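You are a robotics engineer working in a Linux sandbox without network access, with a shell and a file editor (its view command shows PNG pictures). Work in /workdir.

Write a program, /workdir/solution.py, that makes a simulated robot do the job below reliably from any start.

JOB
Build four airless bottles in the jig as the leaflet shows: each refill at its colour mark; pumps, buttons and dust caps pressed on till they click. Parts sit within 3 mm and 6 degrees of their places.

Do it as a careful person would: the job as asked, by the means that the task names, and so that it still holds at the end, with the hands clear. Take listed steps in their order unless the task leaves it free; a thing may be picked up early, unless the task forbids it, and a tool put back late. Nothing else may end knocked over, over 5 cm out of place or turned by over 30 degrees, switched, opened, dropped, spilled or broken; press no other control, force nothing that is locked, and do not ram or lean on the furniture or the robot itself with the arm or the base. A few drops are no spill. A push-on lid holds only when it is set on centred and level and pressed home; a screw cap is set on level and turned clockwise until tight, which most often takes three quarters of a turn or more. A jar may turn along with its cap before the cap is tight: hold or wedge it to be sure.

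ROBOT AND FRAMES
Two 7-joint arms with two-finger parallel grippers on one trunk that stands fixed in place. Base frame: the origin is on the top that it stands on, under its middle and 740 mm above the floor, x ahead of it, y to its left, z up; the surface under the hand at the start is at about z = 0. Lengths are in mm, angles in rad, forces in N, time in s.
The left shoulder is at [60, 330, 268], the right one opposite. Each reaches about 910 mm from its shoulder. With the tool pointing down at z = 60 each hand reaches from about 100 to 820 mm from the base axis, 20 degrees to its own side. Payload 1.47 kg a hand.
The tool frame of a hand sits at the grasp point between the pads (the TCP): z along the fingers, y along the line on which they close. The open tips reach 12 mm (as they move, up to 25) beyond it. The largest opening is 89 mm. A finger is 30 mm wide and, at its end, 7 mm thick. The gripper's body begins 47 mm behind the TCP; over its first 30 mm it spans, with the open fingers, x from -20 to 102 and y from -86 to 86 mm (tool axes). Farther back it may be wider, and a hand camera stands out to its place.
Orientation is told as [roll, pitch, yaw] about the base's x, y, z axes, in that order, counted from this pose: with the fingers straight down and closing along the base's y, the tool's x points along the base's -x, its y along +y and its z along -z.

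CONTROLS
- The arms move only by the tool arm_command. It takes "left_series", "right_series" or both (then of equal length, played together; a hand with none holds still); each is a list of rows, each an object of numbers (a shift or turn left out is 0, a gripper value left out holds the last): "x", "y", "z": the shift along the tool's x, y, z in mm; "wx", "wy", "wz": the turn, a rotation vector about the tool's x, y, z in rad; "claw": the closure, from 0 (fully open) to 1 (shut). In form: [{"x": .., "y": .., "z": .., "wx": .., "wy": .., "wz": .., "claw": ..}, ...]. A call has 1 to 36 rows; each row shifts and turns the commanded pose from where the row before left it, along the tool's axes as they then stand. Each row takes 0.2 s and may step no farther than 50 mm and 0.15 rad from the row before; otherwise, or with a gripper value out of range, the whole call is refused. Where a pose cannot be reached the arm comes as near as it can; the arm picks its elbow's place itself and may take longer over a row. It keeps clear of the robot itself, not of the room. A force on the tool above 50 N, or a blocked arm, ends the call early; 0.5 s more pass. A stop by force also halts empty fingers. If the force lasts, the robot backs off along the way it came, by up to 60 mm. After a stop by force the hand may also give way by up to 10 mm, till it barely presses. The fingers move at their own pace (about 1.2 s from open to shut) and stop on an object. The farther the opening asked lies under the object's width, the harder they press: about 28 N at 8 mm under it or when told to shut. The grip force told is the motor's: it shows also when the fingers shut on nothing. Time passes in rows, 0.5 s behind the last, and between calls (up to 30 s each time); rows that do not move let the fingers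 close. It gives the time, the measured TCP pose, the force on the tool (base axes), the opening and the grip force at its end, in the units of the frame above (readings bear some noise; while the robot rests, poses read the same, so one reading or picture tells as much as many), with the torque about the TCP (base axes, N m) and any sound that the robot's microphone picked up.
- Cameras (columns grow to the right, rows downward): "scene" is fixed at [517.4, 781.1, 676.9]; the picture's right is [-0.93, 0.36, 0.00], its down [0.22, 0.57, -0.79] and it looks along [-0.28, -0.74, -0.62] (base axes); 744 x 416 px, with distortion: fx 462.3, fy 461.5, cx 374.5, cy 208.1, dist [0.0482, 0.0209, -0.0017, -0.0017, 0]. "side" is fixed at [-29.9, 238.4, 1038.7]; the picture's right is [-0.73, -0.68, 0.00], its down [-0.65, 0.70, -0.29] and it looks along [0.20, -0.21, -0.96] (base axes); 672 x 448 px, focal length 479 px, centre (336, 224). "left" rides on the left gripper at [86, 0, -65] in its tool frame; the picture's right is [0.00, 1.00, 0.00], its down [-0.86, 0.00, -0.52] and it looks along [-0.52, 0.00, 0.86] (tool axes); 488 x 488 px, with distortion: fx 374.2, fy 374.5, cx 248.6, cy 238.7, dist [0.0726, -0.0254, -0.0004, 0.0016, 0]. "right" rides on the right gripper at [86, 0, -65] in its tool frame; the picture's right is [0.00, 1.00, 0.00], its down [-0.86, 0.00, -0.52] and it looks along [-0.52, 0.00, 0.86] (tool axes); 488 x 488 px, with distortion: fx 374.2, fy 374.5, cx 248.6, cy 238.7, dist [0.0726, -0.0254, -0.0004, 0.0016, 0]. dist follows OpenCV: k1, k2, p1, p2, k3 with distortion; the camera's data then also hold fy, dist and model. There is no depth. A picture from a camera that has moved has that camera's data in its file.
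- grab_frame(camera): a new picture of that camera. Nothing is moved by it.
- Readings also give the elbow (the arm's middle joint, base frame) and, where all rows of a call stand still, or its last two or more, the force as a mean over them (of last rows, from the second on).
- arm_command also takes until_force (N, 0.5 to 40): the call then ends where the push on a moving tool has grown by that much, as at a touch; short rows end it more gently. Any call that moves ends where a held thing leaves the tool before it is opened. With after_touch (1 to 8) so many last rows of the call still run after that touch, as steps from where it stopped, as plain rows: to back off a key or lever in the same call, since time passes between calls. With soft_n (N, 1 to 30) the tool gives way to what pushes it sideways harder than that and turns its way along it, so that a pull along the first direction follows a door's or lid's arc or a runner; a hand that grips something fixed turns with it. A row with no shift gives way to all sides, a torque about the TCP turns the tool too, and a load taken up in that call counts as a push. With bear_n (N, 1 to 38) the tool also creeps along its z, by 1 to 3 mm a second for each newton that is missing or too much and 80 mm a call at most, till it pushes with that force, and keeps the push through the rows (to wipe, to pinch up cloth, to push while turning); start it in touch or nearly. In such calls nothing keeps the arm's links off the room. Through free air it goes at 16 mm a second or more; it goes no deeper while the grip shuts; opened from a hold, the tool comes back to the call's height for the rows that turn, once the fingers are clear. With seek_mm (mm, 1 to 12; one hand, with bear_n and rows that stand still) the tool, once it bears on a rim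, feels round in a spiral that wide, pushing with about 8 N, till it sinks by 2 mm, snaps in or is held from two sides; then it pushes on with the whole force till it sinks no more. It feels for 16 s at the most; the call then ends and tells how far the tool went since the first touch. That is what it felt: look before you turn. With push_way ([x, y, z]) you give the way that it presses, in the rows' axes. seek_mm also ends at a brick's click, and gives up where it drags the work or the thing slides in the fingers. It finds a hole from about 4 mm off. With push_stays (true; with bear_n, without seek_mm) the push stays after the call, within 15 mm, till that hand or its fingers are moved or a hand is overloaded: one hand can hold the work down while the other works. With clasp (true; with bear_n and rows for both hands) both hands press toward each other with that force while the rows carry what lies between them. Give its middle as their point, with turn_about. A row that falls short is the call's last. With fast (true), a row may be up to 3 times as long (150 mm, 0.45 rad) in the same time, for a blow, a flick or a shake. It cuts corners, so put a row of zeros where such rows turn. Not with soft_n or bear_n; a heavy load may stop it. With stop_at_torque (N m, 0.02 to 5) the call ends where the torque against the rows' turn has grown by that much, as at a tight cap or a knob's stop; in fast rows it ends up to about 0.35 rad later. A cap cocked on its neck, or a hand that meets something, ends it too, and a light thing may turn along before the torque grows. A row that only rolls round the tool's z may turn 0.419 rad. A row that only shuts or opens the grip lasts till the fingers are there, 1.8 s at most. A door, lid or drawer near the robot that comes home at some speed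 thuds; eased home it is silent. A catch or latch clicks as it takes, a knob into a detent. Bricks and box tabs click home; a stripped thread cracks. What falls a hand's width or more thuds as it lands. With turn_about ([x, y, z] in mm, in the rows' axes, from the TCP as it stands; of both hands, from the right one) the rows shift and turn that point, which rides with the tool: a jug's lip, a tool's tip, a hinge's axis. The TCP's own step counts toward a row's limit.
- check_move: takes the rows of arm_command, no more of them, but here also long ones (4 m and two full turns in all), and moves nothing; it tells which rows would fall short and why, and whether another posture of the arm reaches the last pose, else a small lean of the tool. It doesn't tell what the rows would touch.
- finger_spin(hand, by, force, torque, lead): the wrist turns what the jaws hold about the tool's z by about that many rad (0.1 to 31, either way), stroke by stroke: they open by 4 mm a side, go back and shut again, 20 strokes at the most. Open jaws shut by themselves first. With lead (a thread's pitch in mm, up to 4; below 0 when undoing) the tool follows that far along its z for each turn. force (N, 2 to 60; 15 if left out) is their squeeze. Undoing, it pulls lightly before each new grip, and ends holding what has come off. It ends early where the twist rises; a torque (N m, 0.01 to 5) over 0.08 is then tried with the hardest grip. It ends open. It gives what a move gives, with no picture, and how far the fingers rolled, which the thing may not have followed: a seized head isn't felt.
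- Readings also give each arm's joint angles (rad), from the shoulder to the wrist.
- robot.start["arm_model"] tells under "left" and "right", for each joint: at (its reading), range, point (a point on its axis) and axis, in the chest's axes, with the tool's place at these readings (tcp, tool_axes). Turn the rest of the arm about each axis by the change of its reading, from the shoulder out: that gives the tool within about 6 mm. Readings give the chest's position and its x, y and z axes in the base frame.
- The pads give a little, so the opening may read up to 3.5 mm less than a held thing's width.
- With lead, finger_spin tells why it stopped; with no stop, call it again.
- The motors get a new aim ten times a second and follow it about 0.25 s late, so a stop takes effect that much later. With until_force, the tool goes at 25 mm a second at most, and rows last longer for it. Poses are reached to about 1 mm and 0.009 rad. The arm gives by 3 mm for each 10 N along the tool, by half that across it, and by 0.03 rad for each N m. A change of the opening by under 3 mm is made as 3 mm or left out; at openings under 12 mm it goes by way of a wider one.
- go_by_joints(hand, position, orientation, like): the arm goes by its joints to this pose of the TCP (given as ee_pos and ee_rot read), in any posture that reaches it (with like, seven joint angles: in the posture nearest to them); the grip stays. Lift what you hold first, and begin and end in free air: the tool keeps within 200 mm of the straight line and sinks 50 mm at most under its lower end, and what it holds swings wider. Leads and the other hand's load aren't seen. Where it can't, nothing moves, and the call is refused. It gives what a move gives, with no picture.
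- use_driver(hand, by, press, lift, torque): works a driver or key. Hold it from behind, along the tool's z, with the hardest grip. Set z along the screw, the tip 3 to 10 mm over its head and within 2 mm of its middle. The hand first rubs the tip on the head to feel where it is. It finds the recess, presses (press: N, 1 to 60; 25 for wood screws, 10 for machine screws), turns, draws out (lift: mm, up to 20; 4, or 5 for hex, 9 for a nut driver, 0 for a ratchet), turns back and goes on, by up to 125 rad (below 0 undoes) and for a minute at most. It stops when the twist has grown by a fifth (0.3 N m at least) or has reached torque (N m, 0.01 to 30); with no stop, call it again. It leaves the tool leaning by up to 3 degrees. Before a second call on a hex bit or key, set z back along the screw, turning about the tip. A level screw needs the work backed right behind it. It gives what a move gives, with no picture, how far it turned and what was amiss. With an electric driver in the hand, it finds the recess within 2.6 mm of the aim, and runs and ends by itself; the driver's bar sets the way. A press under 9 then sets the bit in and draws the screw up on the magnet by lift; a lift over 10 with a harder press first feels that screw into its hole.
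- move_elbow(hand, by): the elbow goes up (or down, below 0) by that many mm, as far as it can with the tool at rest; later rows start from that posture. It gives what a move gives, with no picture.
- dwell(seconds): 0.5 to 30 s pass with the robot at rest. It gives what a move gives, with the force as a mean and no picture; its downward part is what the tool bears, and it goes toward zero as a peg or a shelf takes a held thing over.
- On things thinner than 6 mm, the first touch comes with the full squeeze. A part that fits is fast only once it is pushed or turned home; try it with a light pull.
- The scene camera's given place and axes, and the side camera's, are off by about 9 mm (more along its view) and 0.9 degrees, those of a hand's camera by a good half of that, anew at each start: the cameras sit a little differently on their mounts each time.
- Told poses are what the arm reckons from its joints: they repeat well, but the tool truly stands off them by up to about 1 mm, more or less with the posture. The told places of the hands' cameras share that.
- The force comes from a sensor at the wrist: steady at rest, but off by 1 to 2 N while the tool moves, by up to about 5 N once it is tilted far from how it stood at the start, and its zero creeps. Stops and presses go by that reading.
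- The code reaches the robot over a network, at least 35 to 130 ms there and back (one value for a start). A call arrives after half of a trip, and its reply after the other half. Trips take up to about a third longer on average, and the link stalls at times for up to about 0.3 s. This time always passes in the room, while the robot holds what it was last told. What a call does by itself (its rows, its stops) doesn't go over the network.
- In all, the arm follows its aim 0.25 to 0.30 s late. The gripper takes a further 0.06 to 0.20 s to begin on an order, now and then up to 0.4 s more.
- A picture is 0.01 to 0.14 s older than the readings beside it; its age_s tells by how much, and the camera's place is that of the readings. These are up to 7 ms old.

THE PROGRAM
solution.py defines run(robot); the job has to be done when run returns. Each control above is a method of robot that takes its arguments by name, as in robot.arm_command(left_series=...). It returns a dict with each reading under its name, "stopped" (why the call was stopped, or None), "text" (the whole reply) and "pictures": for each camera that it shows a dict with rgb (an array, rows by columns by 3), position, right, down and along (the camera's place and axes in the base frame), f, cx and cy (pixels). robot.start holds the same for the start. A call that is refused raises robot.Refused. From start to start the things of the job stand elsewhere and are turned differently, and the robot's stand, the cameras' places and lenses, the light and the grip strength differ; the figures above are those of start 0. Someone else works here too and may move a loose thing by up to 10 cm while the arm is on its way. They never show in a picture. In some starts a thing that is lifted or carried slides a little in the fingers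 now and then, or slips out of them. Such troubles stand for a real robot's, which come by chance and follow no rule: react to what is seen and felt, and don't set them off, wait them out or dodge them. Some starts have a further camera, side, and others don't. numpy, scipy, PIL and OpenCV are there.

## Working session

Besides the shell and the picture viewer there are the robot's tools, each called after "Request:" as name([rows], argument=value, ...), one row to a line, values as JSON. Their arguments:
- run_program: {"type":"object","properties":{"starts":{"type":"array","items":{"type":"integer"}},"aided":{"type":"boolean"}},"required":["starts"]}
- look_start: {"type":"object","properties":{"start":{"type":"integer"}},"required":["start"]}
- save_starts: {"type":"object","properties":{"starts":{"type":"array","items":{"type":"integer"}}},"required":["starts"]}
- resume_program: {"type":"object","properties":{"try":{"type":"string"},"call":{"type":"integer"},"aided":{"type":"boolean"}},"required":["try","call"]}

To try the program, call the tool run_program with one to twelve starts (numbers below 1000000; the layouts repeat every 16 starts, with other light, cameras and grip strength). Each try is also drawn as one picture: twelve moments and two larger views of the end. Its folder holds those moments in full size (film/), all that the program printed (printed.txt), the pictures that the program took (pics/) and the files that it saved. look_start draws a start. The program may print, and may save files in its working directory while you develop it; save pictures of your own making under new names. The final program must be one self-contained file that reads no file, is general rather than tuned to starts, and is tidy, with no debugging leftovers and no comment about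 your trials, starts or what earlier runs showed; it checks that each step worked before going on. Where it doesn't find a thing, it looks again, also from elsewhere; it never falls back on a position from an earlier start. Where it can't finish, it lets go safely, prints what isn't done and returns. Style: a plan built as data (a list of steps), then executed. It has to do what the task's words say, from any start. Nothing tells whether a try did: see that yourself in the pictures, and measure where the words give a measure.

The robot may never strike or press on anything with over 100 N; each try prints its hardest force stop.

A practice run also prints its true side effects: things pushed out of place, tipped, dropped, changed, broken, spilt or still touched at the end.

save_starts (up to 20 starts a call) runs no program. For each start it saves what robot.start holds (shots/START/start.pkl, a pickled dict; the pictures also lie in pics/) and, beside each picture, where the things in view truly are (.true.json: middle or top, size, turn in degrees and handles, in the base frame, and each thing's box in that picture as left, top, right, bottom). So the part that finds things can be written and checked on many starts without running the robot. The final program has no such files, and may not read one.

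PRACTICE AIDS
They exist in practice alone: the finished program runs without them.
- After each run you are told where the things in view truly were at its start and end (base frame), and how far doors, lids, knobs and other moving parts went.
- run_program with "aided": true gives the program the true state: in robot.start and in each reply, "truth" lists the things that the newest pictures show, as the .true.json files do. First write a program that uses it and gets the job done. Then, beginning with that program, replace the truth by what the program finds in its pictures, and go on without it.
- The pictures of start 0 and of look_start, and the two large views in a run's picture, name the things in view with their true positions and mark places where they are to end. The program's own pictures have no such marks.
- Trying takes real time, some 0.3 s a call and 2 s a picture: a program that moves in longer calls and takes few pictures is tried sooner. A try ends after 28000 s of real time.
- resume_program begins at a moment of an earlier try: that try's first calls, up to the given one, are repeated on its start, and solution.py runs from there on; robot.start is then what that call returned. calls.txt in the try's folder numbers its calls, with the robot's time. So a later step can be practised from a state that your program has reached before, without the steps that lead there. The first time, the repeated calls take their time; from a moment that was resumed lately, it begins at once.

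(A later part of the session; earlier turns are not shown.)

```bash
cd /workdir && cat src/d_arm.py src/e_view.py
```

```text
# -------------------------------------------------------------------------------------- the arms

HOME = np.array([0.0, -0.3, 0.0, 1.9, 0.0, 1.4, 0.0])
JOINT_COST = np.array([1.0, 1.0, 0.7, 0.7, 0.5, 0.4, 0.15])
WIDEST = 89.0
YAWS = np.linspace(-np.pi, np.pi, 12, endpoint=False)
CRUISE = 95.0       # above the tallest loose part
TRUNK_BALLS = np.array([(-0.2 * z, 0, z, 58 if z < 140 else 35) for z in range(0, 500, 30)]
                       + [(52, 0, 105, 40)] + [(FOOT[0], y, 0, 62) for y in (FOOT[1], -FOOT[1])], float)


class Rig:
    """The robot with its latest readings."""

    def __init__(self, robot, world):
        self.robot, self.world, self.state = robot, world, dict(robot.start)
        self.arms = {hand: Arm(self, hand) for hand in HANDS}
        self.clicks = 0

    def call(self, control, **arguments):
        reply = getattr(self.robot, control)(**arguments)
        self.state.update(reply)
        self.clicks += any(sound in str(reply.get("heard")) for sound in ("snap", "click"))
        return reply


class Arm:
    def __init__(self, rig, hand):
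        self.rig, self.world, self.hand = rig, rig.world, hand
        self.mount = CAMERA_MOUNT       # where the camera truly sits in the tool frame
        self.slack = np.zeros(7)        # how far the joints truly stand beyond their readings
        self.held = None                # the part in the fingers, in the tool frame
        self.aim = self.told            # the pose last commanded
        self.rest = None                # the posture in which it waits while the other arm works
        self.random = np.random.default_rng(0)

    def reading(self, name):
        return np.array(self.rig.state[f"{self.hand}_{name}"], float)

    @property
    def other(self):
        return self.rig.arms[HANDS[1 - HANDS.index(self.hand)]]

    @property
    def posture(self):
        return self.reading("joint angles") + self.slack

    @property
    def opening(self):
        return float(self.reading("grip_width"))

    @property
    def force(self):
        return self.reading("ft_force")

    @property
    def told(self):
        return pose(Rotation.from_euler("xyz", self.reading("ee_rot")).as_matrix() @ FINGERS_DOWN, self.reading("ee_pos"))

    @property
    def error(self):
        return tool_error(self.hand, self.reading("joint angles"), self.slack)

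    @property
    def tool(self):
        return self.told @ self.error

    def load(self):
        """Balls round the gripper and what it holds, in the tool frame."""
        balls = gripper_balls(self.opening)
        return balls if self.held is None else np.vstack([balls, self.held.balls()])

    def balls(self, postures, load):
        frames = link_frames(self.hand, postures)
        links, tools = frames[:, BALL_LINK], tool_poses(self.hand, frames)
        centres = np.concatenate([np.einsum("nbij,bj->nbi", links[..., :3, :3], BALL_CENTRE) + links[..., :3, 3],
                                  load[:, :3] @ tools[:, :3, :3].transpose(0, 2, 1) + tools[:, None, :3, 3]], 1)
        return centres, np.r_[BALL_RADIUS, load[:, 3]], np.r_[BALL_LINK, np.full(len(load), 7)]

    def balls_in_sight(self):
        """Balls round the parts of the robot that may show in this hand's pictures, apart from its fingers."""
        (own, own_radii, links), (theirs, their_radii, _) = (arm.balls(arm.posture, arm.load()) for arm in (self, self.other))
        return np.vstack([np.column_stack([own[0], own_radii])[links < 6], np.column_stack([theirs[0], their_radii]), TRUNK_BALLS])

    def clearance(self, postures, load, ignore=(), floor=-np.inf):
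        """For each posture, the room left over to the things, to the robot itself and to a floor at that height."""
        centres, radii, links = self.balls(postures, load)
        moving, outer, inner = links > 1, links > 4, links < 3
        gaps = [(self.world.gap(centres[:, moving], ignore) - ball_margin(radii[moving])).min(1),
                (centres[:, outer, 2] - radii[outer]).min(1) - floor]
        theirs, their_radii, _ = self.other.balls(self.other.posture if self.other.rest is None else self.other.rest, self.other.load())
        for a, a_radii, b, b_radii, margin in ((centres[:, outer], radii[outer], centres[:, inner], radii[inner], 8),
                                               (centres[:, moving], radii[moving], theirs, their_radii, 20)):
            squares = (a ** 2).sum(-1)[:, :, None] + (b ** 2).sum(-1)[:, None] - 2 * a @ b.transpose(0, 2, 1)
            gaps.append((np.sqrt(np.maximum(squares, 0)) - a_radii[:, None] - b_radii).min((1, 2)) - margin)
        return np.min(gaps, 0)

    def best_postures(self, target, load, ignore=(), near=None):
        """Free postures at the target as (cost, posture), the most natural first; near is the posture to come from."""
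        found = postures_for(self.hand, target)
        cost = 0.5 * (found[:, 2] ** 2 + found[:, 4] ** 2) + np.maximum(0.4 - found[:, 5], 0)
        cost += 0.25 * abs(found - (self.posture if near is None else near)) @ JOINT_COST
        cost += 4 * np.maximum(0.3 - np.minimum(found - JOINT_LOW, JOINT_HIGH - found), 0).sum(1)
        for batch in np.split(np.argsort(cost), (24, 80, 200))[:3]:
            if len(batch):
                room = self.clearance(found[batch], np.empty((0, 4)), ignore)
                free = room > 0
                free[free] = self.clearance(found[batch[free]], load, ignore) > 0 if free.any() else False
                total = cost[batch] + np.maximum(25 - room, 0) / 25
                if free.any():
                    return [(total[i], found[batch[i]]) for i in np.argsort(total) if free[i]]
        return []

    def approach(self, target, way, load, ignore=(), near=None):
        """Cost and posture of the best start, shifted by way, for a straight and free move to the target; or None."""
        for cost, posture in self.best_postures(target, load, ignore, near)[:13:6]:
            path = follow(self.hand, posture, moved(target, way))
            if path is not None and self.clearance(path, load, ignore).min() > 0:
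                return cost, path[-1]
        return None

    def route(self, goal, effort=300):
        """Postures to pass on a free way to the goal posture, or None."""
        start, load = self.posture, self.load()
        ends = self.clearance([start, goal], load, floor=CRUISE - 18)

        def free(a, b, wanted):
            way = np.linspace(a, b, 3 + int(abs(b - a) @ JOINT_COST / 0.035))
            from_ends = [abs(way - end) @ JOINT_COST for end in (start, goal)]
            needed = np.min([np.full(len(way), wanted)] + [room - 1.5 + 40 * far for room, far in zip(ends, from_ends)], 0)
            return all((self.clearance(way[i::4], load, floor=CRUISE - 18) > needed[i::4]).all() for i in (2, 0, 1, 3) if i < len(way))

        def shortened(path, wanted):
            last = max(i for i in range(1, len(path)) if i == 1 or free(path[0], path[i], wanted))
            return [path[last]] + (shortened(path[last:], wanted) if last < len(path) - 1 else [])

        def nearest(tree, posture):
            return min(tree, key=lambda path: abs(path[-1] - posture) @ JOINT_COST)

        for wanted, rounds in ((18, effort // 5), (6, effort)):
            if free(start, goal, wanted):
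                return [goal]
            trees = [[start]], [[goal]]
            for i in range(rounds):
                middle = start + self.random.uniform() * (goal - start)
                aim = middle + self.random.uniform() * (HOME - middle) * (JOINT_COST > 0.2) + min(0.15 + i / 80, 1) * self.random.normal(size=7)
                path = nearest(trees[i % 2], aim)
                via = path[-1] + (aim - path[-1]) * min(1, self.random.uniform(0.3, 1.5) / (abs(aim - path[-1]) @ JOINT_COST))
                if within_limits(via) and free(path[-1], via, wanted):
                    trees[i % 2].append(path + [via])
                    facing = nearest(trees[1 - i % 2], via)
                    if free(via, facing[-1], wanted):
                        whole = path + [via] + facing[::-1]
                        return shortened(whole[::-1] if i % 2 else whole, wanted)
        return None

    def go(self, goal, route=None):
        """Go by the joints to a posture, in legs short enough to keep to the checked way."""
        route = route or self.route(goal)
        if route is None:
            raise NoWay(f"the {self.hand} arm finds no free way")
        if self.other.rest is not None:
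            self.other.park()
        for corner in route:
            start = self.posture
            legs = np.linspace(start, corner, 2 + int((abs(corner - start) * JOINT_COST ** 0.5).max() / 0.7))
            for a, b in zip(legs, legs[1:]):
                self.leg(a, b)

    def leg(self, start, end, halvings=4):
        """One move by the joints; what the robot refuses is asked for in halves."""
        like = end - self.slack
        target = tool_pose(self.hand, like)
        try:
            reply = self.rig.call("go_by_joints", hand=self.hand, position=target[:3, 3].tolist(), like=like.tolist(),
                                  orientation=Rotation.from_matrix(target[:3, :3] @ FINGERS_DOWN).as_euler("xyz").tolist())
        except self.rig.robot.Refused as refusal:
            if not halvings:
                raise NoWay(f"the {self.hand} arm's move was refused: {refusal}") from None
            self.leg(start, (start + end) / 2, halvings - 1)
            self.leg((start + end) / 2, end, halvings - 1)
        else:
            self.note_aim(target, reply)
            self.expect_no_stop(reply)

    def reach(self, targets, dearest=np.inf):
        """Go to the most natural of these tool poses."""
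        load = self.load()
        targets = [target for target in targets if self.world.room_for(target, load) > 12 and (place(target, load[:, :3])[:, 2] - load[:, 3]).min() > CRUISE]
        options = sorted((option for target in targets for option in self.best_postures(target, load)[:2]), key=lambda o: o[0])
        for posture in [posture for cost, posture in options if cost < dearest][:4]:
            route = self.route(posture)
            if route is not None:
                return self.go(posture, route)
        raise NoWay(f"the {self.hand} arm can't reach its aim")

    def park(self):
        if self.rest is None:
            self.reach([pose(tool_axes(yaw), place(MIRROR[self.hand], (310, -400, 470))) for yaw in YAWS])
            self.rest = self.posture
        elif abs(self.posture - self.rest).max() > 0.1:
            self.go(self.rest)

    def expect_no_stop(self, reply):
        if reply["stopped"]:
            raise Trouble(f"the {self.hand} arm was {reply['stopped']}")

    def note_aim(self, aim, reply):
        """The commanded pose holds, unless the arm was stopped or stands off it without bearing on anything."""
        astray = np.linalg.norm(aim[:3, 3] - self.told[:3, 3]) > 2.5 + np.linalg.norm(self.force)
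        self.aim = self.told if reply["stopped"] or astray else aim

    def command(self, rows, aim, **options):
        try:
            reply = self.rig.call("arm_command", **{f"{self.hand}_series": rows}, **options)
        except self.rig.robot.Refused as refusal:
            raise Trouble(f"the {self.hand} arm's move was refused: {refusal}") from None
        self.note_aim(aim, reply)
        if "until_force" not in options and "seek_mm" not in options or "left the tool" in str(reply["stopped"]):
            self.expect_no_stop(reply)

    def steer(self, target, step=30.0, **options):
        """Lead the commanded pose straight to the target."""
        start, end = self.aim, target @ inverse(self.error)
        shift, spin = end[:3, 3] - start[:3, 3], rotvec(start[:3, :3].T @ end[:3, :3])
        count = min(34, max(1, math.ceil(np.linalg.norm(shift) / step), math.ceil(np.linalg.norm(spin) / 0.12)))
        steps = [np.r_[between(start, end, i / count)[:3, :3].T @ shift, spin] / count for i in range(count)]
        self.command([dict(zip(("x", "y", "z", "wx", "wy", "wz"), row.tolist())) for row in steps], end, **options)

    def line(self, target, step=30.0):
        """Move the tool straight to the target through free air."""
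        self.steer(target, step)
        if np.linalg.norm(self.tool[:3, 3] - target[:3, 3]) > 8:
            raise Trouble(f"the {self.hand} arm fell short of its aim")

    def feel_to(self, target, force=4.0):
        """Move straight toward the target till something is touched; tells how far short of it the tool stays."""
        way = unit(target[:3, 3] - self.tool[:3, 3])
        self.steer(target, 5.0, until_force=force)
        return float((target[:3, 3] - self.tool[:3, 3]) @ way)

    def seek(self, width):
        """Bear down lightly and feel round for the way in."""
        self.command([{}] * 3, self.aim, bear_n=8, seek_mm=width, push_way=(-self.tool[2, :3]).tolist())
        self.aim = self.told

    def set_opening(self, opening):
        self.command([{"claw": float(np.clip(1 - opening / WIDEST, 0, 1))}], self.aim)

    def view(self):
        return View(self.rig.call("grab_frame", camera=self.hand)["pictures"][self.hand], self)


# -------------------------------------------------------------------------------------- pictures

# The least tint of each colour, as the logarithms of green over red and of green over blue.
COLOURS = {"blue": (0.22, -0.23), "yellow": (-0.11, 0.7), "green": (0.27, 0.21), "pink": (-0.34, -0.11)}


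def is_coloured(tones, colour):
    least = np.array(COLOURS[colour])
    along = tones[..., 1:] @ unit(least)
    return (along > np.linalg.norm(least)) & (along > 0.9 * np.linalg.norm(tones[..., 1:], axis=-1))


def opponents(image):
    """Brightness, green against red and green against blue, a little smoothed."""
    return np.dstack([cv2.GaussianBlur(image.mean(-1), (0, 0), 0.7), cv2.GaussianBlur(image[..., [1, 1]] - image[..., [0, 2]], (0, 0), 1.1)])


class View:
    """A picture with its camera. For a hand's camera, the pose follows that arm's calibration."""

    def __init__(self, picture, arm=None):
        self.arm, self.rgb = arm, np.ascontiguousarray(picture["rgb"], np.uint8)
        axes = np.column_stack([picture["right"], picture["down"], picture["along"]])
        self.told = pose(Rotation.from_matrix(axes).as_matrix(), picture["position"])
        self.focal = np.array([picture["f"], picture.get("fy", picture["f"])])
        self.middle = np.array([picture["cx"], picture["cy"]])
        self.dist = np.array(picture.get("dist", np.zeros(5)), float)
        self.size = np.array(self.rgb.shape[1::-1])
        self.shades = opponents(self.rgb.astype(np.float32))
        self.level = cv2.GaussianBlur(self.shades[..., 0], (0, 0), 5) + 8
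        self.tones = opponents(np.log(self.rgb.astype(np.float32) + 8))
        self.clear, self.frame = np.ones(self.rgb.shape[:2], np.uint8), self.told
        if arm is not None:
            self.joints, self.opening, self.robot_balls = arm.reading("joint angles"), arm.opening, arm.balls_in_sight()
            self.follow_calibration()

    def tool_with(self, slack):
        return self.told @ inverse(CAMERA_MOUNT) @ tool_error(self.arm.hand, self.joints, slack)

    def follow_calibration(self):
        self.tool = self.tool_with(self.arm.slack)
        self.frame = self.tool @ self.arm.mount
        self.hide_robot(1.5)

    @property
    def eye(self):
        return self.frame[:3, 3]

    def project(self, points, frame=None):
        local = place(inverse(self.frame if frame is None else frame), points)
        x, y = np.moveaxis(local[..., :2] / np.maximum(local[..., 2:], 1), -1, 0)
        k1, k2, p1, p2, k3 = self.dist
        r2 = np.minimum(x * x + y * y, 1.5)
        gain = 1 + r2 * (k1 + r2 * (k2 + r2 * k3))
        bent = np.stack([x * gain + 2 * p1 * x * y + p2 * (r2 + 2 * x * x), y * gain + p1 * (r2 + 2 * y * y) + 2 * p2 * x * y], -1)
        return np.clip(bent * self.focal + self.middle, -5000, 5000)

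    def rays(self, pixels):
        matrix = np.array([[self.focal[0], 0, self.middle[0]], [0, self.focal[1], self.middle[1]], [0, 0, 1]])
        flat = cv2.undistortPoints(np.array(pixels, float).reshape(-1, 1, 2), matrix, self.dist).reshape(-1, 2)
        return np.column_stack([flat, np.ones(len(flat))]) @ self.frame[:3, :3].T

    def on_level(self, pixels, height):
        rays = self.rays(pixels)
        return self.eye + rays * ((height - self.eye[2]) / np.minimum(rays[:, 2], -1e-3))[:, None]

    def sample(self, image, pixels):
        """The image's values at these pixels; 0 outside it."""
        flat = np.asarray(pixels, np.float32).reshape(-1, 2)
        padded = np.zeros((math.ceil(max(len(flat), 1) / 1000), 1000, 2), np.float32)
        padded.reshape(-1, 2)[:len(flat)] = flat
        values = cv2.remap(image, padded, None, cv2.INTER_LINEAR)
        return values.reshape(-1, *image.shape[2:])[:len(flat)].reshape(*np.shape(pixels)[:-1], *image.shape[2:])

    def shows(self, pixels):
        return (self.sample(self.clear, pixels) > 0) & (pixels > 3).all(-1) & (pixels < self.size - 4).all(-1)

    def paint(self, image, points, value):
        """Fill the outline of a convex body."""
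        points = np.asarray(points, float)
        points = points[place(inverse(self.frame), points)[:, 2] > 5]
        if len(points) > 2:
            cv2.fillConvexPoly(image, cv2.convexHull(np.round(8 * self.project(points)).astype(np.int32)), value, shift=3)

    def paint_box(self, image, frame, low, high, margin=0.0):
        self.paint(image, place(frame, list(itertools.product(*zip(np.subtract(low, margin), np.add(high, margin))))), 0)

    def hide_robot(self, margin):
        self.clear[:] = 1
        tip, half = tip_reach(self.opening), self.opening / 2
        for side, (width, thick, low, high) in itertools.product((-1, 1), ((15.5, 7, 39, 0), (15.5, 14, 39, 11), (9, 22, 60, 33))):
            inner, outer = sorted((side * half, side * (half + thick)))
            self.paint_box(self.clear, self.tool, (-width, inner, tip - low), (width, outer, tip - high), margin)
        for *centre, radius in self.robot_balls:
            if unit(centre - self.eye) @ self.frame[:3, 2] > 0.3:
                self.paint(self.clear, circle(np.array(centre), unit(centre - self.eye), 1.08 * radius + 2, 16)[0], 0)

    @cached_property
    def edge_field(self):
        """Edge strength with the doubled angle of its normal, spread a little, as two layers."""
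        dx, dy = (cv2.Sobel(self.shades, cv2.CV_32F, *order) / (8 * self.level[..., None]) for order in ((1, 0), (0, 1)))
        power = (dx * dx + dy * dy).sum(-1)
        tensor = np.dstack([(dx * dx - dy * dy).sum(-1), 2 * (dx * dy).sum(-1)])
        strongest = cv2.dilate(power, np.ones((5, 5)))
        return cv2.GaussianBlur(tensor / (strongest + 0.03 ** 2)[..., None], (0, 0), 0.9)

    def edges(self, pixels, normals, reach):
        """For each pixel, how far along its normal the likeliest edge lies, and how strong that is (0 to 1)."""
        steps = np.arange(-math.ceil(reach) - 1.5, math.ceil(reach) + 1.6, 0.5)
        sideways = normals[:, ::-1] * [1, -1]
        lines = pixels[:, None] + steps[:, None] * normals[:, None]
        profile = np.mean([self.sample(self.shades, lines + s * sideways[:, None]) for s in (-1.5, 0, 1.5)], 0)
        slope = np.linalg.norm(profile[:, 2:] - profile[:, :-2], axis=-1) / np.maximum(self.sample(self.level, pixels), 8)[:, None]
        before, peak, after = slope[:, :-2], slope[:, 1:-1], slope[:, 2:]
        offsets = steps[2:-2] + 0.25 * (after - before) / np.maximum(2 * peak - before - after, 1e-6)
        is_edge = (peak >= before) & (peak > after) & self.shows(lines)[:, 2:-2]
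        strength = is_edge * peak ** 2 / (peak ** 2 + 0.035 ** 2)
        best = np.argmax(strength * peak ** 0.25 * np.exp(-0.5 * (steps[2:-2] / (0.6 * reach)) ** 2), 1)
        rows = np.arange(len(pixels))
        return np.where(is_edge, offsets, 0)[rows, best], strength[rows, best]


def normals_of(view, points, tangents, frame=None):
    pixels = view.project(points, frame)
    way = unit(view.project(points + 0.1 * tangents, frame) - pixels)
    return pixels, way[..., ::-1] * [1, -1]


def fit_edges(views, outline, guess, spread, reaches, camera=None, start=None):
    """Fit a model's edges to the pictures and return its parameters.

    outline(view, parameters) gives points on the edges, their tangents and their weights, always as many;
    spread tells how far each parameter may lie from the guess; reaches are the search widths, round by
    round, in mm; camera(view, parameters), if given, is the camera's pose; start, if given, is a better first guess.
    """
    guess, spread = np.array(guess, float), np.array(spread, float)
    values, free = np.array(guess if start is None else start), np.flatnonzero(spread)
    for reach in reaches:
        matrix, vector = np.diag(spread[free] ** -2.0), (guess - values)[free] / spread[free] ** 2
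        for view in views:
            frame = camera(view, values) if camera else view.frame
            points, tangents, weights = outline(view, values)
            pixels, normals = normals_of(view, points, tangents, frame)
            use = (weights > 0) & view.shows(pixels)
            if use.sum() < 6:
                continue
            width = max(1.5, reach * view.focal[0] / np.linalg.norm(points[use].mean(0) - frame[:3, 3]))
            offsets, strength = view.edges(pixels[use], normals[use], width)
            slopes = np.zeros((use.sum(), len(free)))
            for column, i in enumerate(free):
                nudged = values + 1e-3 * np.eye(len(values))[i]
                shifted = view.project(outline(view, nudged)[0][use], camera(view, nudged) if camera else frame)
                slopes[:, column] = ((shifted - pixels[use]) * normals[use]).sum(1) / 1e-3
            trust = weights[use] * strength / (1 + (offsets / (0.45 * width)) ** 2) ** 2
            matrix, vector = matrix + slopes.T @ (trust[:, None] * slopes), vector + slopes.T @ (trust * offsets)
        values[free] += np.linalg.solve(matrix, vector)
    return values


def edge_match(views, outline, values):
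    """The share of a model's edges that the pictures bear out."""
    found = total = 0.0
    for view in views:
        points, tangents, weights = outline(view, values)
        pixels, normals = normals_of(view, points, tangents)
        use = (weights > 0) & view.shows(pixels)
        if use.any():
            width = max(1.5, 0.8 * view.focal[0] / np.linalg.norm(points[use].mean(0) - view.eye))
            offsets, strength = view.edges(pixels[use], normals[use], width)
            found += (weights[use] * strength * np.exp(-(offsets / width) ** 2)).sum()
            total += weights[use].sum()
    return found / (total + 3)


def segment(a, b, spacing):
    count = max(2, round(np.linalg.norm(np.subtract(b, a)) / spacing))
    return np.linspace(a, b, count + 2)[1:-1], np.tile(unit(np.subtract(b, a)), (count, 1))


def rectangle(low, high, height, spacing):
    corners = [(low[0], low[1], height), (high[0], low[1], height), (high[0], high[1], height), (low[0], high[1], height)]
    return [segment(a, b, spacing) for a, b in zip(corners, corners[1:] + corners[:1])]


def circle(centre, axis, radius, count):
    u, v = across(axis)
    angles = np.linspace(0, 2 * np.pi, count, endpoint=False)[:, None]
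    return centre + radius * (np.cos(angles) * u + np.sin(angles) * v), np.cos(angles) * v - np.sin(angles) * u


def joined(pieces):
    return [np.concatenate(column) for column in zip(*pieces)]
```

```bash
cd /workdir && cat src/f_room.py src/g_find.py
```

```text
# ------------------------------------------------------------------------- the mat, jig and leaflet

PITCH, MARK_X, MARK_SIZE, HOLE_MOUTH = 62.0, -32.9, np.array([11.1, 33.8]), 18.0
JIG_ON_MAT = np.array([100.0, 440.0])
SLOTS = PITCH * (np.arange(4) - 1.5)
JIG_EDGES = joined(rectangle(JIG_LOW, JIG_HIGH, 0, 8) + [
    side for y in SLOTS for side in rectangle([MARK_X, y] - MARK_SIZE / 2, [MARK_X, y] + MARK_SIZE / 2, 0, 3.5)])


def level_frame(x, y, z, yaw):
    return pose(turn(yaw * UP), (x, y, z))


def find_marks(view):
    """The middles of the jig's colour marks in this view, by colour."""
    marks = {}
    for colour in COLOURS:
        for contour in cv2.findContours(view.clear * is_coloured(view.tones, colour), cv2.RETR_EXTERNAL, cv2.CHAIN_APPROX_NONE)[0]:
            pixels = contour[:, 0].astype(float)
            if len(pixels) > 30 and view.shows(pixels + [0, 3]).all() and view.shows(pixels).all():
                flat = view.on_level(pixels, JIG_TOP)[:, :2].astype(np.float32)
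                middle, size, _ = cv2.minAreaRect(flat)
                pixel = (view.eye[2] - JIG_TOP) / view.focal[0]
                if (abs(np.sort(size) + pixel - MARK_SIZE) < 1.5 * pixel + np.array([1.6, 3])).all() and cv2.contourArea(flat) > 0.78 * size[0] * size[1]:
                    marks.setdefault(colour, []).append(np.array([*middle, JIG_TOP]))
    return marks


def find_jig(views):
    """The jig's frame and its marks' colours in the order of the holes, or None."""
    seen = [find_marks(view) for view in views]
    middles = {}
    for colour in COLOURS:
        spots = np.array([spot for marks in seen for spot in marks.get(colour, [])])
        if not len(spots):
            return None
        close = np.linalg.norm(spots[:, None] - spots, axis=-1) < 18
        middles[colour] = spots[close[close.sum(1).argmax()]].mean(0)
    order = sorted(middles, key=lambda colour: middles[colour][1])
    row = np.array([middles[colour] for colour in order])
    if abs(np.linalg.norm(np.diff(row, axis=0), axis=1) - PITCH).max() > 14:
        return None
    yaw = math.atan2(row[0, 0] - row[3, 0], row[3, 1] - row[0, 1])
    return level_frame(*(row.mean(0) - turn(yaw * UP) @ (MARK_X * EX)), yaw), order


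def calibrate(views, jig, order):
    """Set the cameras' mounts and the joints' slack from views of the jig; returns the jig's frame."""
    def errors(hand, values):
        own = values[3 + 12 * HANDS.index(hand):][:12]
        return CAMERA_MOUNT @ pose(turn(own[3:6] / 100), own[:3]), np.append(own[6:] / 100, 0)

    def camera(view, values):
        mount, slack = errors(view.arm.hand, values)
        return view.tool_with(slack) @ mount

    def jig_frame(values):
        return jig @ level_frame(*values[:2], 0, values[2] / 100)

    def outline(view, values):
        frame = jig_frame(values)
        return place(frame, JIG_EDGES[0]), JIG_EDGES[1] @ frame[:3, :3].T, np.full(len(JIG_EDGES[0]), 0.25)

    def misses(values):
        return np.concatenate([(view.project(place(jig_frame(values), marks), camera(view, values)) - pixels).ravel()
                               for view, marks, pixels in pairs] + [values / spread])

    spread, pairs = np.array([20, 20, 5] + 2 * ([5] * 3 + [1] * 3 + [0.25] * 6), float), []
    for view in views:
        seen = [(mark, spot) for colour, spots in find_marks(view).items() for spot in spots
                if np.linalg.norm(spot - place(jig, mark := (MARK_X, SLOTS[order.index(colour)], 0))) < 20]
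        if seen:
            pairs.append((view, [mark for mark, _ in seen], view.project([spot for _, spot in seen])))
    values = optimize.least_squares(misses, np.zeros(len(spread)), loss="soft_l1").x
    values = fit_edges([view for view, _, _ in pairs], outline, np.zeros(len(spread)), spread, (2, 1.2, 0.9, 0.9, 0.9), camera, values)
    for view in views:
        view.arm.mount, view.arm.slack = errors(view.arm.hand, values)
        view.follow_calibration()
    return jig_frame(values)


def measure_mat(views, world):
    def outline(view, values):
        pieces = []
        for points, tangents in rectangle((0, 0), (1, 1), 0, 0.03):
            points = np.column_stack([values + points[:, :2] * MAT_SIZE, np.full(len(points), MAT_TOP)])
            pieces.append((points, tangents, 1.0 * (((view.eye - points) * np.cross(tangents, UP)).sum(1) < -5)))
        return joined(pieces)

    world.mat_low = fit_edges(views, outline, world.jig[:2, 3] - JIG_ON_MAT, (10, 10), (12, 7, 4, 2, 1.5))
    world.mat_high = world.mat_low + MAT_SIZE


def measure_leaflet(views, world):
    half = LEAFLET_SIZE[0] / 2
    edges = joined([segment((0, -half, 3), (0, half, 3), 12)] + [segment((0, y, 0), (0, y, 250), 8) for y in (-half, half)])

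    def outline(view, values):
        frame = level_frame(*values[:2], 0, values[2] / 100) @ pose(turn(LEAFLET_LEAN * EY))
        return place(frame, edges[0]), edges[1] @ frame[:3, :3].T, np.ones(len(edges[0]))

    guesses = [(world.mat_high[0] + 10, (world.mat_low[1] + world.mat_high[1]) / 2 + shift, 0) for shift in (-20, 0, 20)]
    values = max((fit_edges(views, outline, guess, (8, 15, 2), (8, 5, 3, 2)) for guess in guesses), key=lambda v: edge_match(views, outline, v))
    world.leaflet = level_frame(*values[:2], 0, values[2] / 100)


# --------------------------------------------------------------------------------- finding the parts

CELL = 2.0


def outline_plan(shape, spacing):
    """Rows of radius, height and angle for points on the shape's rims; the angle is infinite on its two flanks."""
    rows = []
    for radius, low, high in shape.bands:
        count = max(1, round((high - low) / spacing))
        rows += [(radius, low + (i + 0.5) * (high - low) / count, side) for i in range(count) for side in (-np.inf, np.inf)]
        rows += [(radius, height, a) for height in (low, high) for a in np.linspace(0, 2 * np.pi, round(6 * radius / spacing), endpoint=False)]
    return np.array(rows).T


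def part_edges(shape, foot, axis, eye, plan):
    """Points, tangents and weights of the edges that such a part shows; foot and axis may be arrays."""
    foot, axis = foot[..., None, :], axis[..., None, :]
    radius, height, angles = plan[:, :, None]
    toward = eye - foot - dot(eye - foot, axis) * axis
    distance, flank = np.sqrt(dot(toward, toward)), np.isinf(angles)
    angles = np.where(flank, np.sign(angles) * np.arccos(np.minimum(radius / distance, 1)), angles)
    outward = np.cos(angles) * toward / distance + np.sin(angles) * np.cross(axis, toward / distance)
    points, tangents = foot + height * axis + radius * outward, np.where(flank, axis, np.cross(axis, outward))
    seen_length = np.linalg.norm(np.cross(tangents, unit(eye - points)), axis=-1)
    weights = np.where(hidden(shape, foot, axis, points, eye), 0.1 * shape.clear, 1.0) * seen_length
    return points, tangents, weights * ~(flank & (distance < radius))[..., 0]


def resting_height(shape, middles, axes, world):
    """How high the middles of such parts lie when they rest on the mat or the table."""
    u = unit(np.cross(axes, [0.6, 0.8, 0.01]))
    angles = np.linspace(0, 2 * np.pi, 16, endpoint=False)[:, None, None, None]
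    ring = np.cos(angles) * u + np.sin(angles) * np.cross(axes, u)
    radius, low, high = shape.bands[0]
    hull = np.concatenate([share * radius * ring + (height - shape.height / 2) * axes for share, height in (
        (1, low), (1, high), (1, high / 2), (0.5, low), (0.5, shape.height))])
    return (world.floor(middles + hull) - hull[..., 2]).max(0)


class Sighting:
    """What stands out from the bare mat and table in a view, drawn on the table's plane."""

    def __init__(self, view, world, cells):
        self.view, self.corner = view, cells[0, 0]
        bare = view.clear.copy()
        for box in world.boxes():
            view.paint_box(bare, *box, margin=3)
        pixels = view.project(cells)
        tones = view.sample(view.tones, pixels)
        known = (view.sample(bare, pixels) > 0) & view.shows(pixels) & (unit(view.eye - cells)[..., 2] > 0.5)
        top, foot = world.inside_mat(cells + (view.eye - cells) * MAT_TOP / view.eye[2]), world.inside_mat(cells)
        mat, table = known & (top > 3), known & (np.maximum(top, foot) < -4) & (world.wall_gap(cells) > 12)
        self.marked = np.zeros(known.shape, np.float32)
        window = np.ones((round(64 / CELL) | 1,) * 2)
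        for region, paleness in ((mat, tones @ [1.5, -4, -2]), (table, tones @ [0, 5.5, -5.5])):
            plain = cv2.erode(np.where(region, cv2.GaussianBlur(paleness, (0, 0), 0.7), 1e3), window)
            plain = cv2.dilate(np.where(plain < 1e3, plain, -1e3), window)
            self.marked[region] = np.clip((paleness - plain - 0.4) / 0.3, 0, 1)[region]
        self.known = (mat | table).astype(np.float32)
        self.marked[np.any([is_coloured(tones, colour) for colour in COLOURS], 0)] = 1

    def cell_of(self, points):
        eye = self.view.eye
        return ((eye + (points - eye) * eye[2] / np.maximum(eye[2] - points[..., 2:], 1) - self.corner) / CELL)[..., 1::-1]

    def at(self, points):
        """Whether something shows at these points, and whether that can be told."""
        return np.moveaxis(self.view.sample(np.dstack([self.marked * self.known, self.known]), self.cell_of(points)), -1, 0)

    def strike_out(self, part):
        rims = np.concatenate([circle(part.at(h), part.axis, r + 3, 16)[0] for r, low, high in part.shape.bands for h in (low - 2, high + 2)])
        cv2.fillConvexPoly(self.known, cv2.convexHull(np.round(self.cell_of(rims)).astype(np.int32)), 0)


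def floor_cells(world, low=(-np.inf, -np.inf), high=(np.inf, np.inf)):
    low, high = np.maximum(np.maximum(world.mat_low - 190, (-20, -np.inf)), low), np.minimum(world.mat_high + 190, high)
    x, y = np.meshgrid(*(np.arange(a, b, CELL) for a, b in zip(low, high)), indexing="ij")
    return np.stack([x, y, 0 * x], -1)


def lumps(sightings, cells, world):
    """Patches of cells over which the views agree that something is there."""
    filled = 0
    for height in (10, 21):
        points = cells + (world.floor(cells) + height)[..., None] * UP
        marked, known = np.sum([sighting.at(points) for sighting in sightings], 0)
        filled = np.maximum(filled, marked / (known + 0.45))
    labels, count = ndimage.label(ndimage.binary_opening(ndimage.binary_closing(filled > 0.56, np.ones((3, 3))), np.ones((4, 4))))
    return [cells[labels == i] for i in range(1, count + 1) if (labels == i).sum() * CELL ** 2 > 110]


def part_at(shape, middle, axis):
    return Part(shape, middle - axis * shape.height / 2, axis)


def likely_axes(shape, spot, world, standing):
    """Directions in which such a part could rest near this spot; for a plain cylinder, one of each two opposite ones."""
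    one_way = len(shape.bands) == 1
    if standing:
        return np.array([UP] if one_way or shape is REFILL else [UP, -UP])
    count = 48 if shape.height > 50 else 20
    level = [turn(yaw * UP) @ EX for yaw in np.linspace(0, 2 * np.pi, count, endpoint=False)]
    axes = level[:count // 2] if one_way else level
    if abs(world.inside_mat(spot)) < shape.height / 2 + 8:
        beyond = np.r_[world.mat_low - spot[:2], spot[:2] - world.mat_high]
        for outward in np.array([-EX, -EY, EX, EY])[abs(beyond) < shape.height / 2 + 8]:
            axes = axes + [math.cos(tilt) * UP + math.sin(tilt) * outward for tilt in (0.36, 0.5, 0.66, 0.85, -0.5, -0.9)]
            sloped = [unit(way - UP * (way @ outward) * MAT_TOP / (0.7 * shape.height)) for way in level if abs(way @ outward) > 0.4]
            axes = axes + ([way for way in sloped if way[2] > 0] if one_way else sloped)
    return np.array(axes)


def search(shape, spots, axes, views, world):
    """The poses, among all these spots and axes, whose edges agree best with the views."""
    middles = np.repeat(spots[None] * [1, 1, 0], len(axes), 0)
    middles[..., 2] = resting_height(shape, middles, axes[:, None], world)
    anchor, plan = middles.mean((0, 1)), outline_plan(shape, 7)
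    agreement, total = 0, 0
    for view in views:
        points, tangents, weights = part_edges(shape, anchor - axes * shape.height / 2, axes, view.eye, plan)
        pixels, normals = normals_of(view, points, tangents)
        weights = weights * view.shows(pixels)
        shifts = view.project(middles) - view.project(anchor)
        field = view.sample(view.edge_field, pixels[:, None] + shifts[:, :, None])
        doubled = np.stack([normals[..., 0] ** 2 - normals[..., 1] ** 2, 2 * normals[..., 0] * normals[..., 1]], -1)
        agreement, total = agreement + np.einsum("asmk,amk->as", field, doubled * weights[..., None]), total + weights.sum(1)[:, None]
    scores, found = agreement / (total + 5), []
    for _ in range(2):
        a, s = np.unravel_index(scores.argmax(), scores.shape)
        found.append((scores[a, s], part_at(shape, middles[a, s], axes[a])))
        scores[(axes @ axes[a] > 0.93)[:, None] & (np.linalg.norm(middles - middles[a, s], axis=-1) < 6)] = -1
    return found


def visible_edges(part, view, plan, screens):
    points, tangents, weights = part_edges(part.shape, part.foot, part.axis, view.eye, plan)
    for screen in screens:
        weights = weights * np.where(screen.hides(points, view.eye), 0.3 * screen.shape.clear, 1)
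    return points, tangents, weights


def screens_of(part, views, others):
    """Those of the other parts that may stand between this one and a camera."""
    lines = np.concatenate([np.linspace(part.centre, part.centre + 200 * unit(view.eye - part.centre), 14) for view in views])
    return [other for other in others if other is not part and other.gap(lines).min() < part.shape.height / 2 + 10]


def refit(part, views, spread, reaches, others=(), axes=np.eye(3)):
    """The part as it fits the views best; spread bounds its shifts along and (in 0.01 rad) its turns about the axes."""
    plan, screens = outline_plan(part.shape, 3.5), screens_of(part, views, others)

    def changed(values):
        return part_at(part.shape, part.centre + axes @ values[:3], turn(axes @ values[3:] / 100) @ part.axis)

    def outline(view, values):
        return visible_edges(changed(values), view, plan, screens)

    values = fit_edges(views, outline, np.zeros(6), spread, reaches)
    out = changed(values)
    out.colour, out.score = part.colour, edge_match(views, outline, values)
    return out


def refit_at_rest(part, views, world, reaches, others=()):
    if abs(part.axis[2]) > 0.995:
        return refit(part, views, (5, 5, 0, 0, 0, 0), reaches, others)
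    if abs(part.axis[2]) < 0.04:
        return refit(part, views, (5, 5, 0.1, 0, 0, 15), reaches, others)
    return refit(part, views, (5, 5, 0.7, 6, 6, 10), reaches, others)


def flank_tones(part, view, low, high):
    """The tones on the side of the part that faces the camera, between two heights."""
    toward = view.eye - part.foot
    toward = unit(toward - (toward @ part.axis) * part.axis)
    radius = next(r for r, _, top in part.shape.bands if top > low)
    points = np.array([part.at(h) + radius * turn(a * part.axis) @ toward for h in np.linspace(low, high, 6) for a in (-0.5, 0, 0.5)])
    pixels = view.project(points)
    return view.sample(view.tones, pixels)[view.shows(pixels) & ~part.hides(points, view.eye)]


def appraise(part, sightings):
    """Lower a part's score as far as its surface is not what the views show, and note a refill's colour."""
    shape = part.shape
    low, high = {PUMP: (20, 25), REFILL: (8, 62)}.get(shape, (4, shape.height - 4))
    tones = np.concatenate([flank_tones(part, sighting.view, low, high) for sighting in sightings])
    shares = {colour: is_coloured(tones, colour).sum() / (len(tones) + 1) for colour in COLOURS}
    colour = max(shares, key=shares.get)
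    inner = np.concatenate([circle(part.at(h), part.axis, 7, 5)[0] for h in np.linspace(low, high, 6)])
    marked, known = np.sum([sighting.at(inner) for sighting in sightings], (0, 2))
    part.score *= np.interp((marked + 3) / (known + 4), (0.25, 0.8), (0.3, 1))
    part.score *= np.interp(shares[colour], (0.2, 0.6), (0.3, 1)) if shape is REFILL else np.interp(shares[colour], (0.3, 0.8), (1, 0.3))
    part.colour = colour if shape is REFILL else None
    return part


def views_of_spot(views, spot, count):
    seeing = [view for view in views if view.shows(view.project(spot + np.array([0 * UP, 15 * UP, 30 * UP]))).sum() > 1]
    return sorted(seeing, key=lambda view: np.linalg.norm(view.eye - spot))[:count]


def explain(lump, sightings, world, shapes, others):
    """The parts that may account for a lump, the likeliest first."""
    middle = lump.mean(0)
    views = views_of_spot([sighting.view for sighting in sightings], middle + world.floor(middle) * UP, 5)
    sightings, found = [sighting for sighting in sightings if sighting.view in views], []
    steps = np.array([(x, y, 0) for x in (-4, 0, 4) for y in (-4, 0, 4)])
    for standing, spacing in ((True, 2), (False, 3)):
        if not views or (found and found[0].score > SURE):
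            break
        spots = spacing * np.unique(np.round((lump[:, None] + steps * standing).reshape(-1, 3) / spacing), axis=0)
        spots = spots[np.argsort(np.linalg.norm(spots - middle, axis=1))[:1500 if standing else 130]]
        guesses = [guess for shape in shapes for guess in search(shape, spots, likely_axes(shape, middle, world, standing), views, world)]
        guesses.sort(key=lambda guess: -guess[0])
        found += [appraise(refit_at_rest(part, views, world, (2.5, 1.5, 1), others), sightings)
                  for score, part in guesses[:5] if score > 0.6 * guesses[0][0] > 0]
        found.sort(key=lambda part: -part.score)
    return found


SURE, LIKELY = 0.55, 0.36


def find_parts(views, world, known, low=(-np.inf, -np.inf), high=(np.inf, np.inf), shapes=SHAPES):
    """The parts that the views show in a region besides the known ones, and the lumps that nothing accounts for."""
    cells = floor_cells(world, np.subtract(low, 110), np.add(high, 110))
    sightings, unspoilt = ([Sighting(view, world, cells) for view in views] for _ in range(2))
    found, fresh, rest = [], list(known), []
    for bar in (SURE, LIKELY, LIKELY, None):
        for part, sighting in itertools.product(fresh, sightings):
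            sighting.strike_out(part)
        rest, fresh = lumps(sightings, floor_cells(world, low, high), world), []
        if bar is None:
            break
        best = [options[0] for lump in rest if (options := explain(lump, unspoilt, world, shapes, known + found))]
        for part in sorted(best, key=lambda part: -part.score):
            if part.score > bar and all(other.gap(part.balls()[:, :3]).min() > 0.6 * part.shape.radius for other in known + found + fresh):
                fresh.append(part)
        found += fresh
    return found, rest
```

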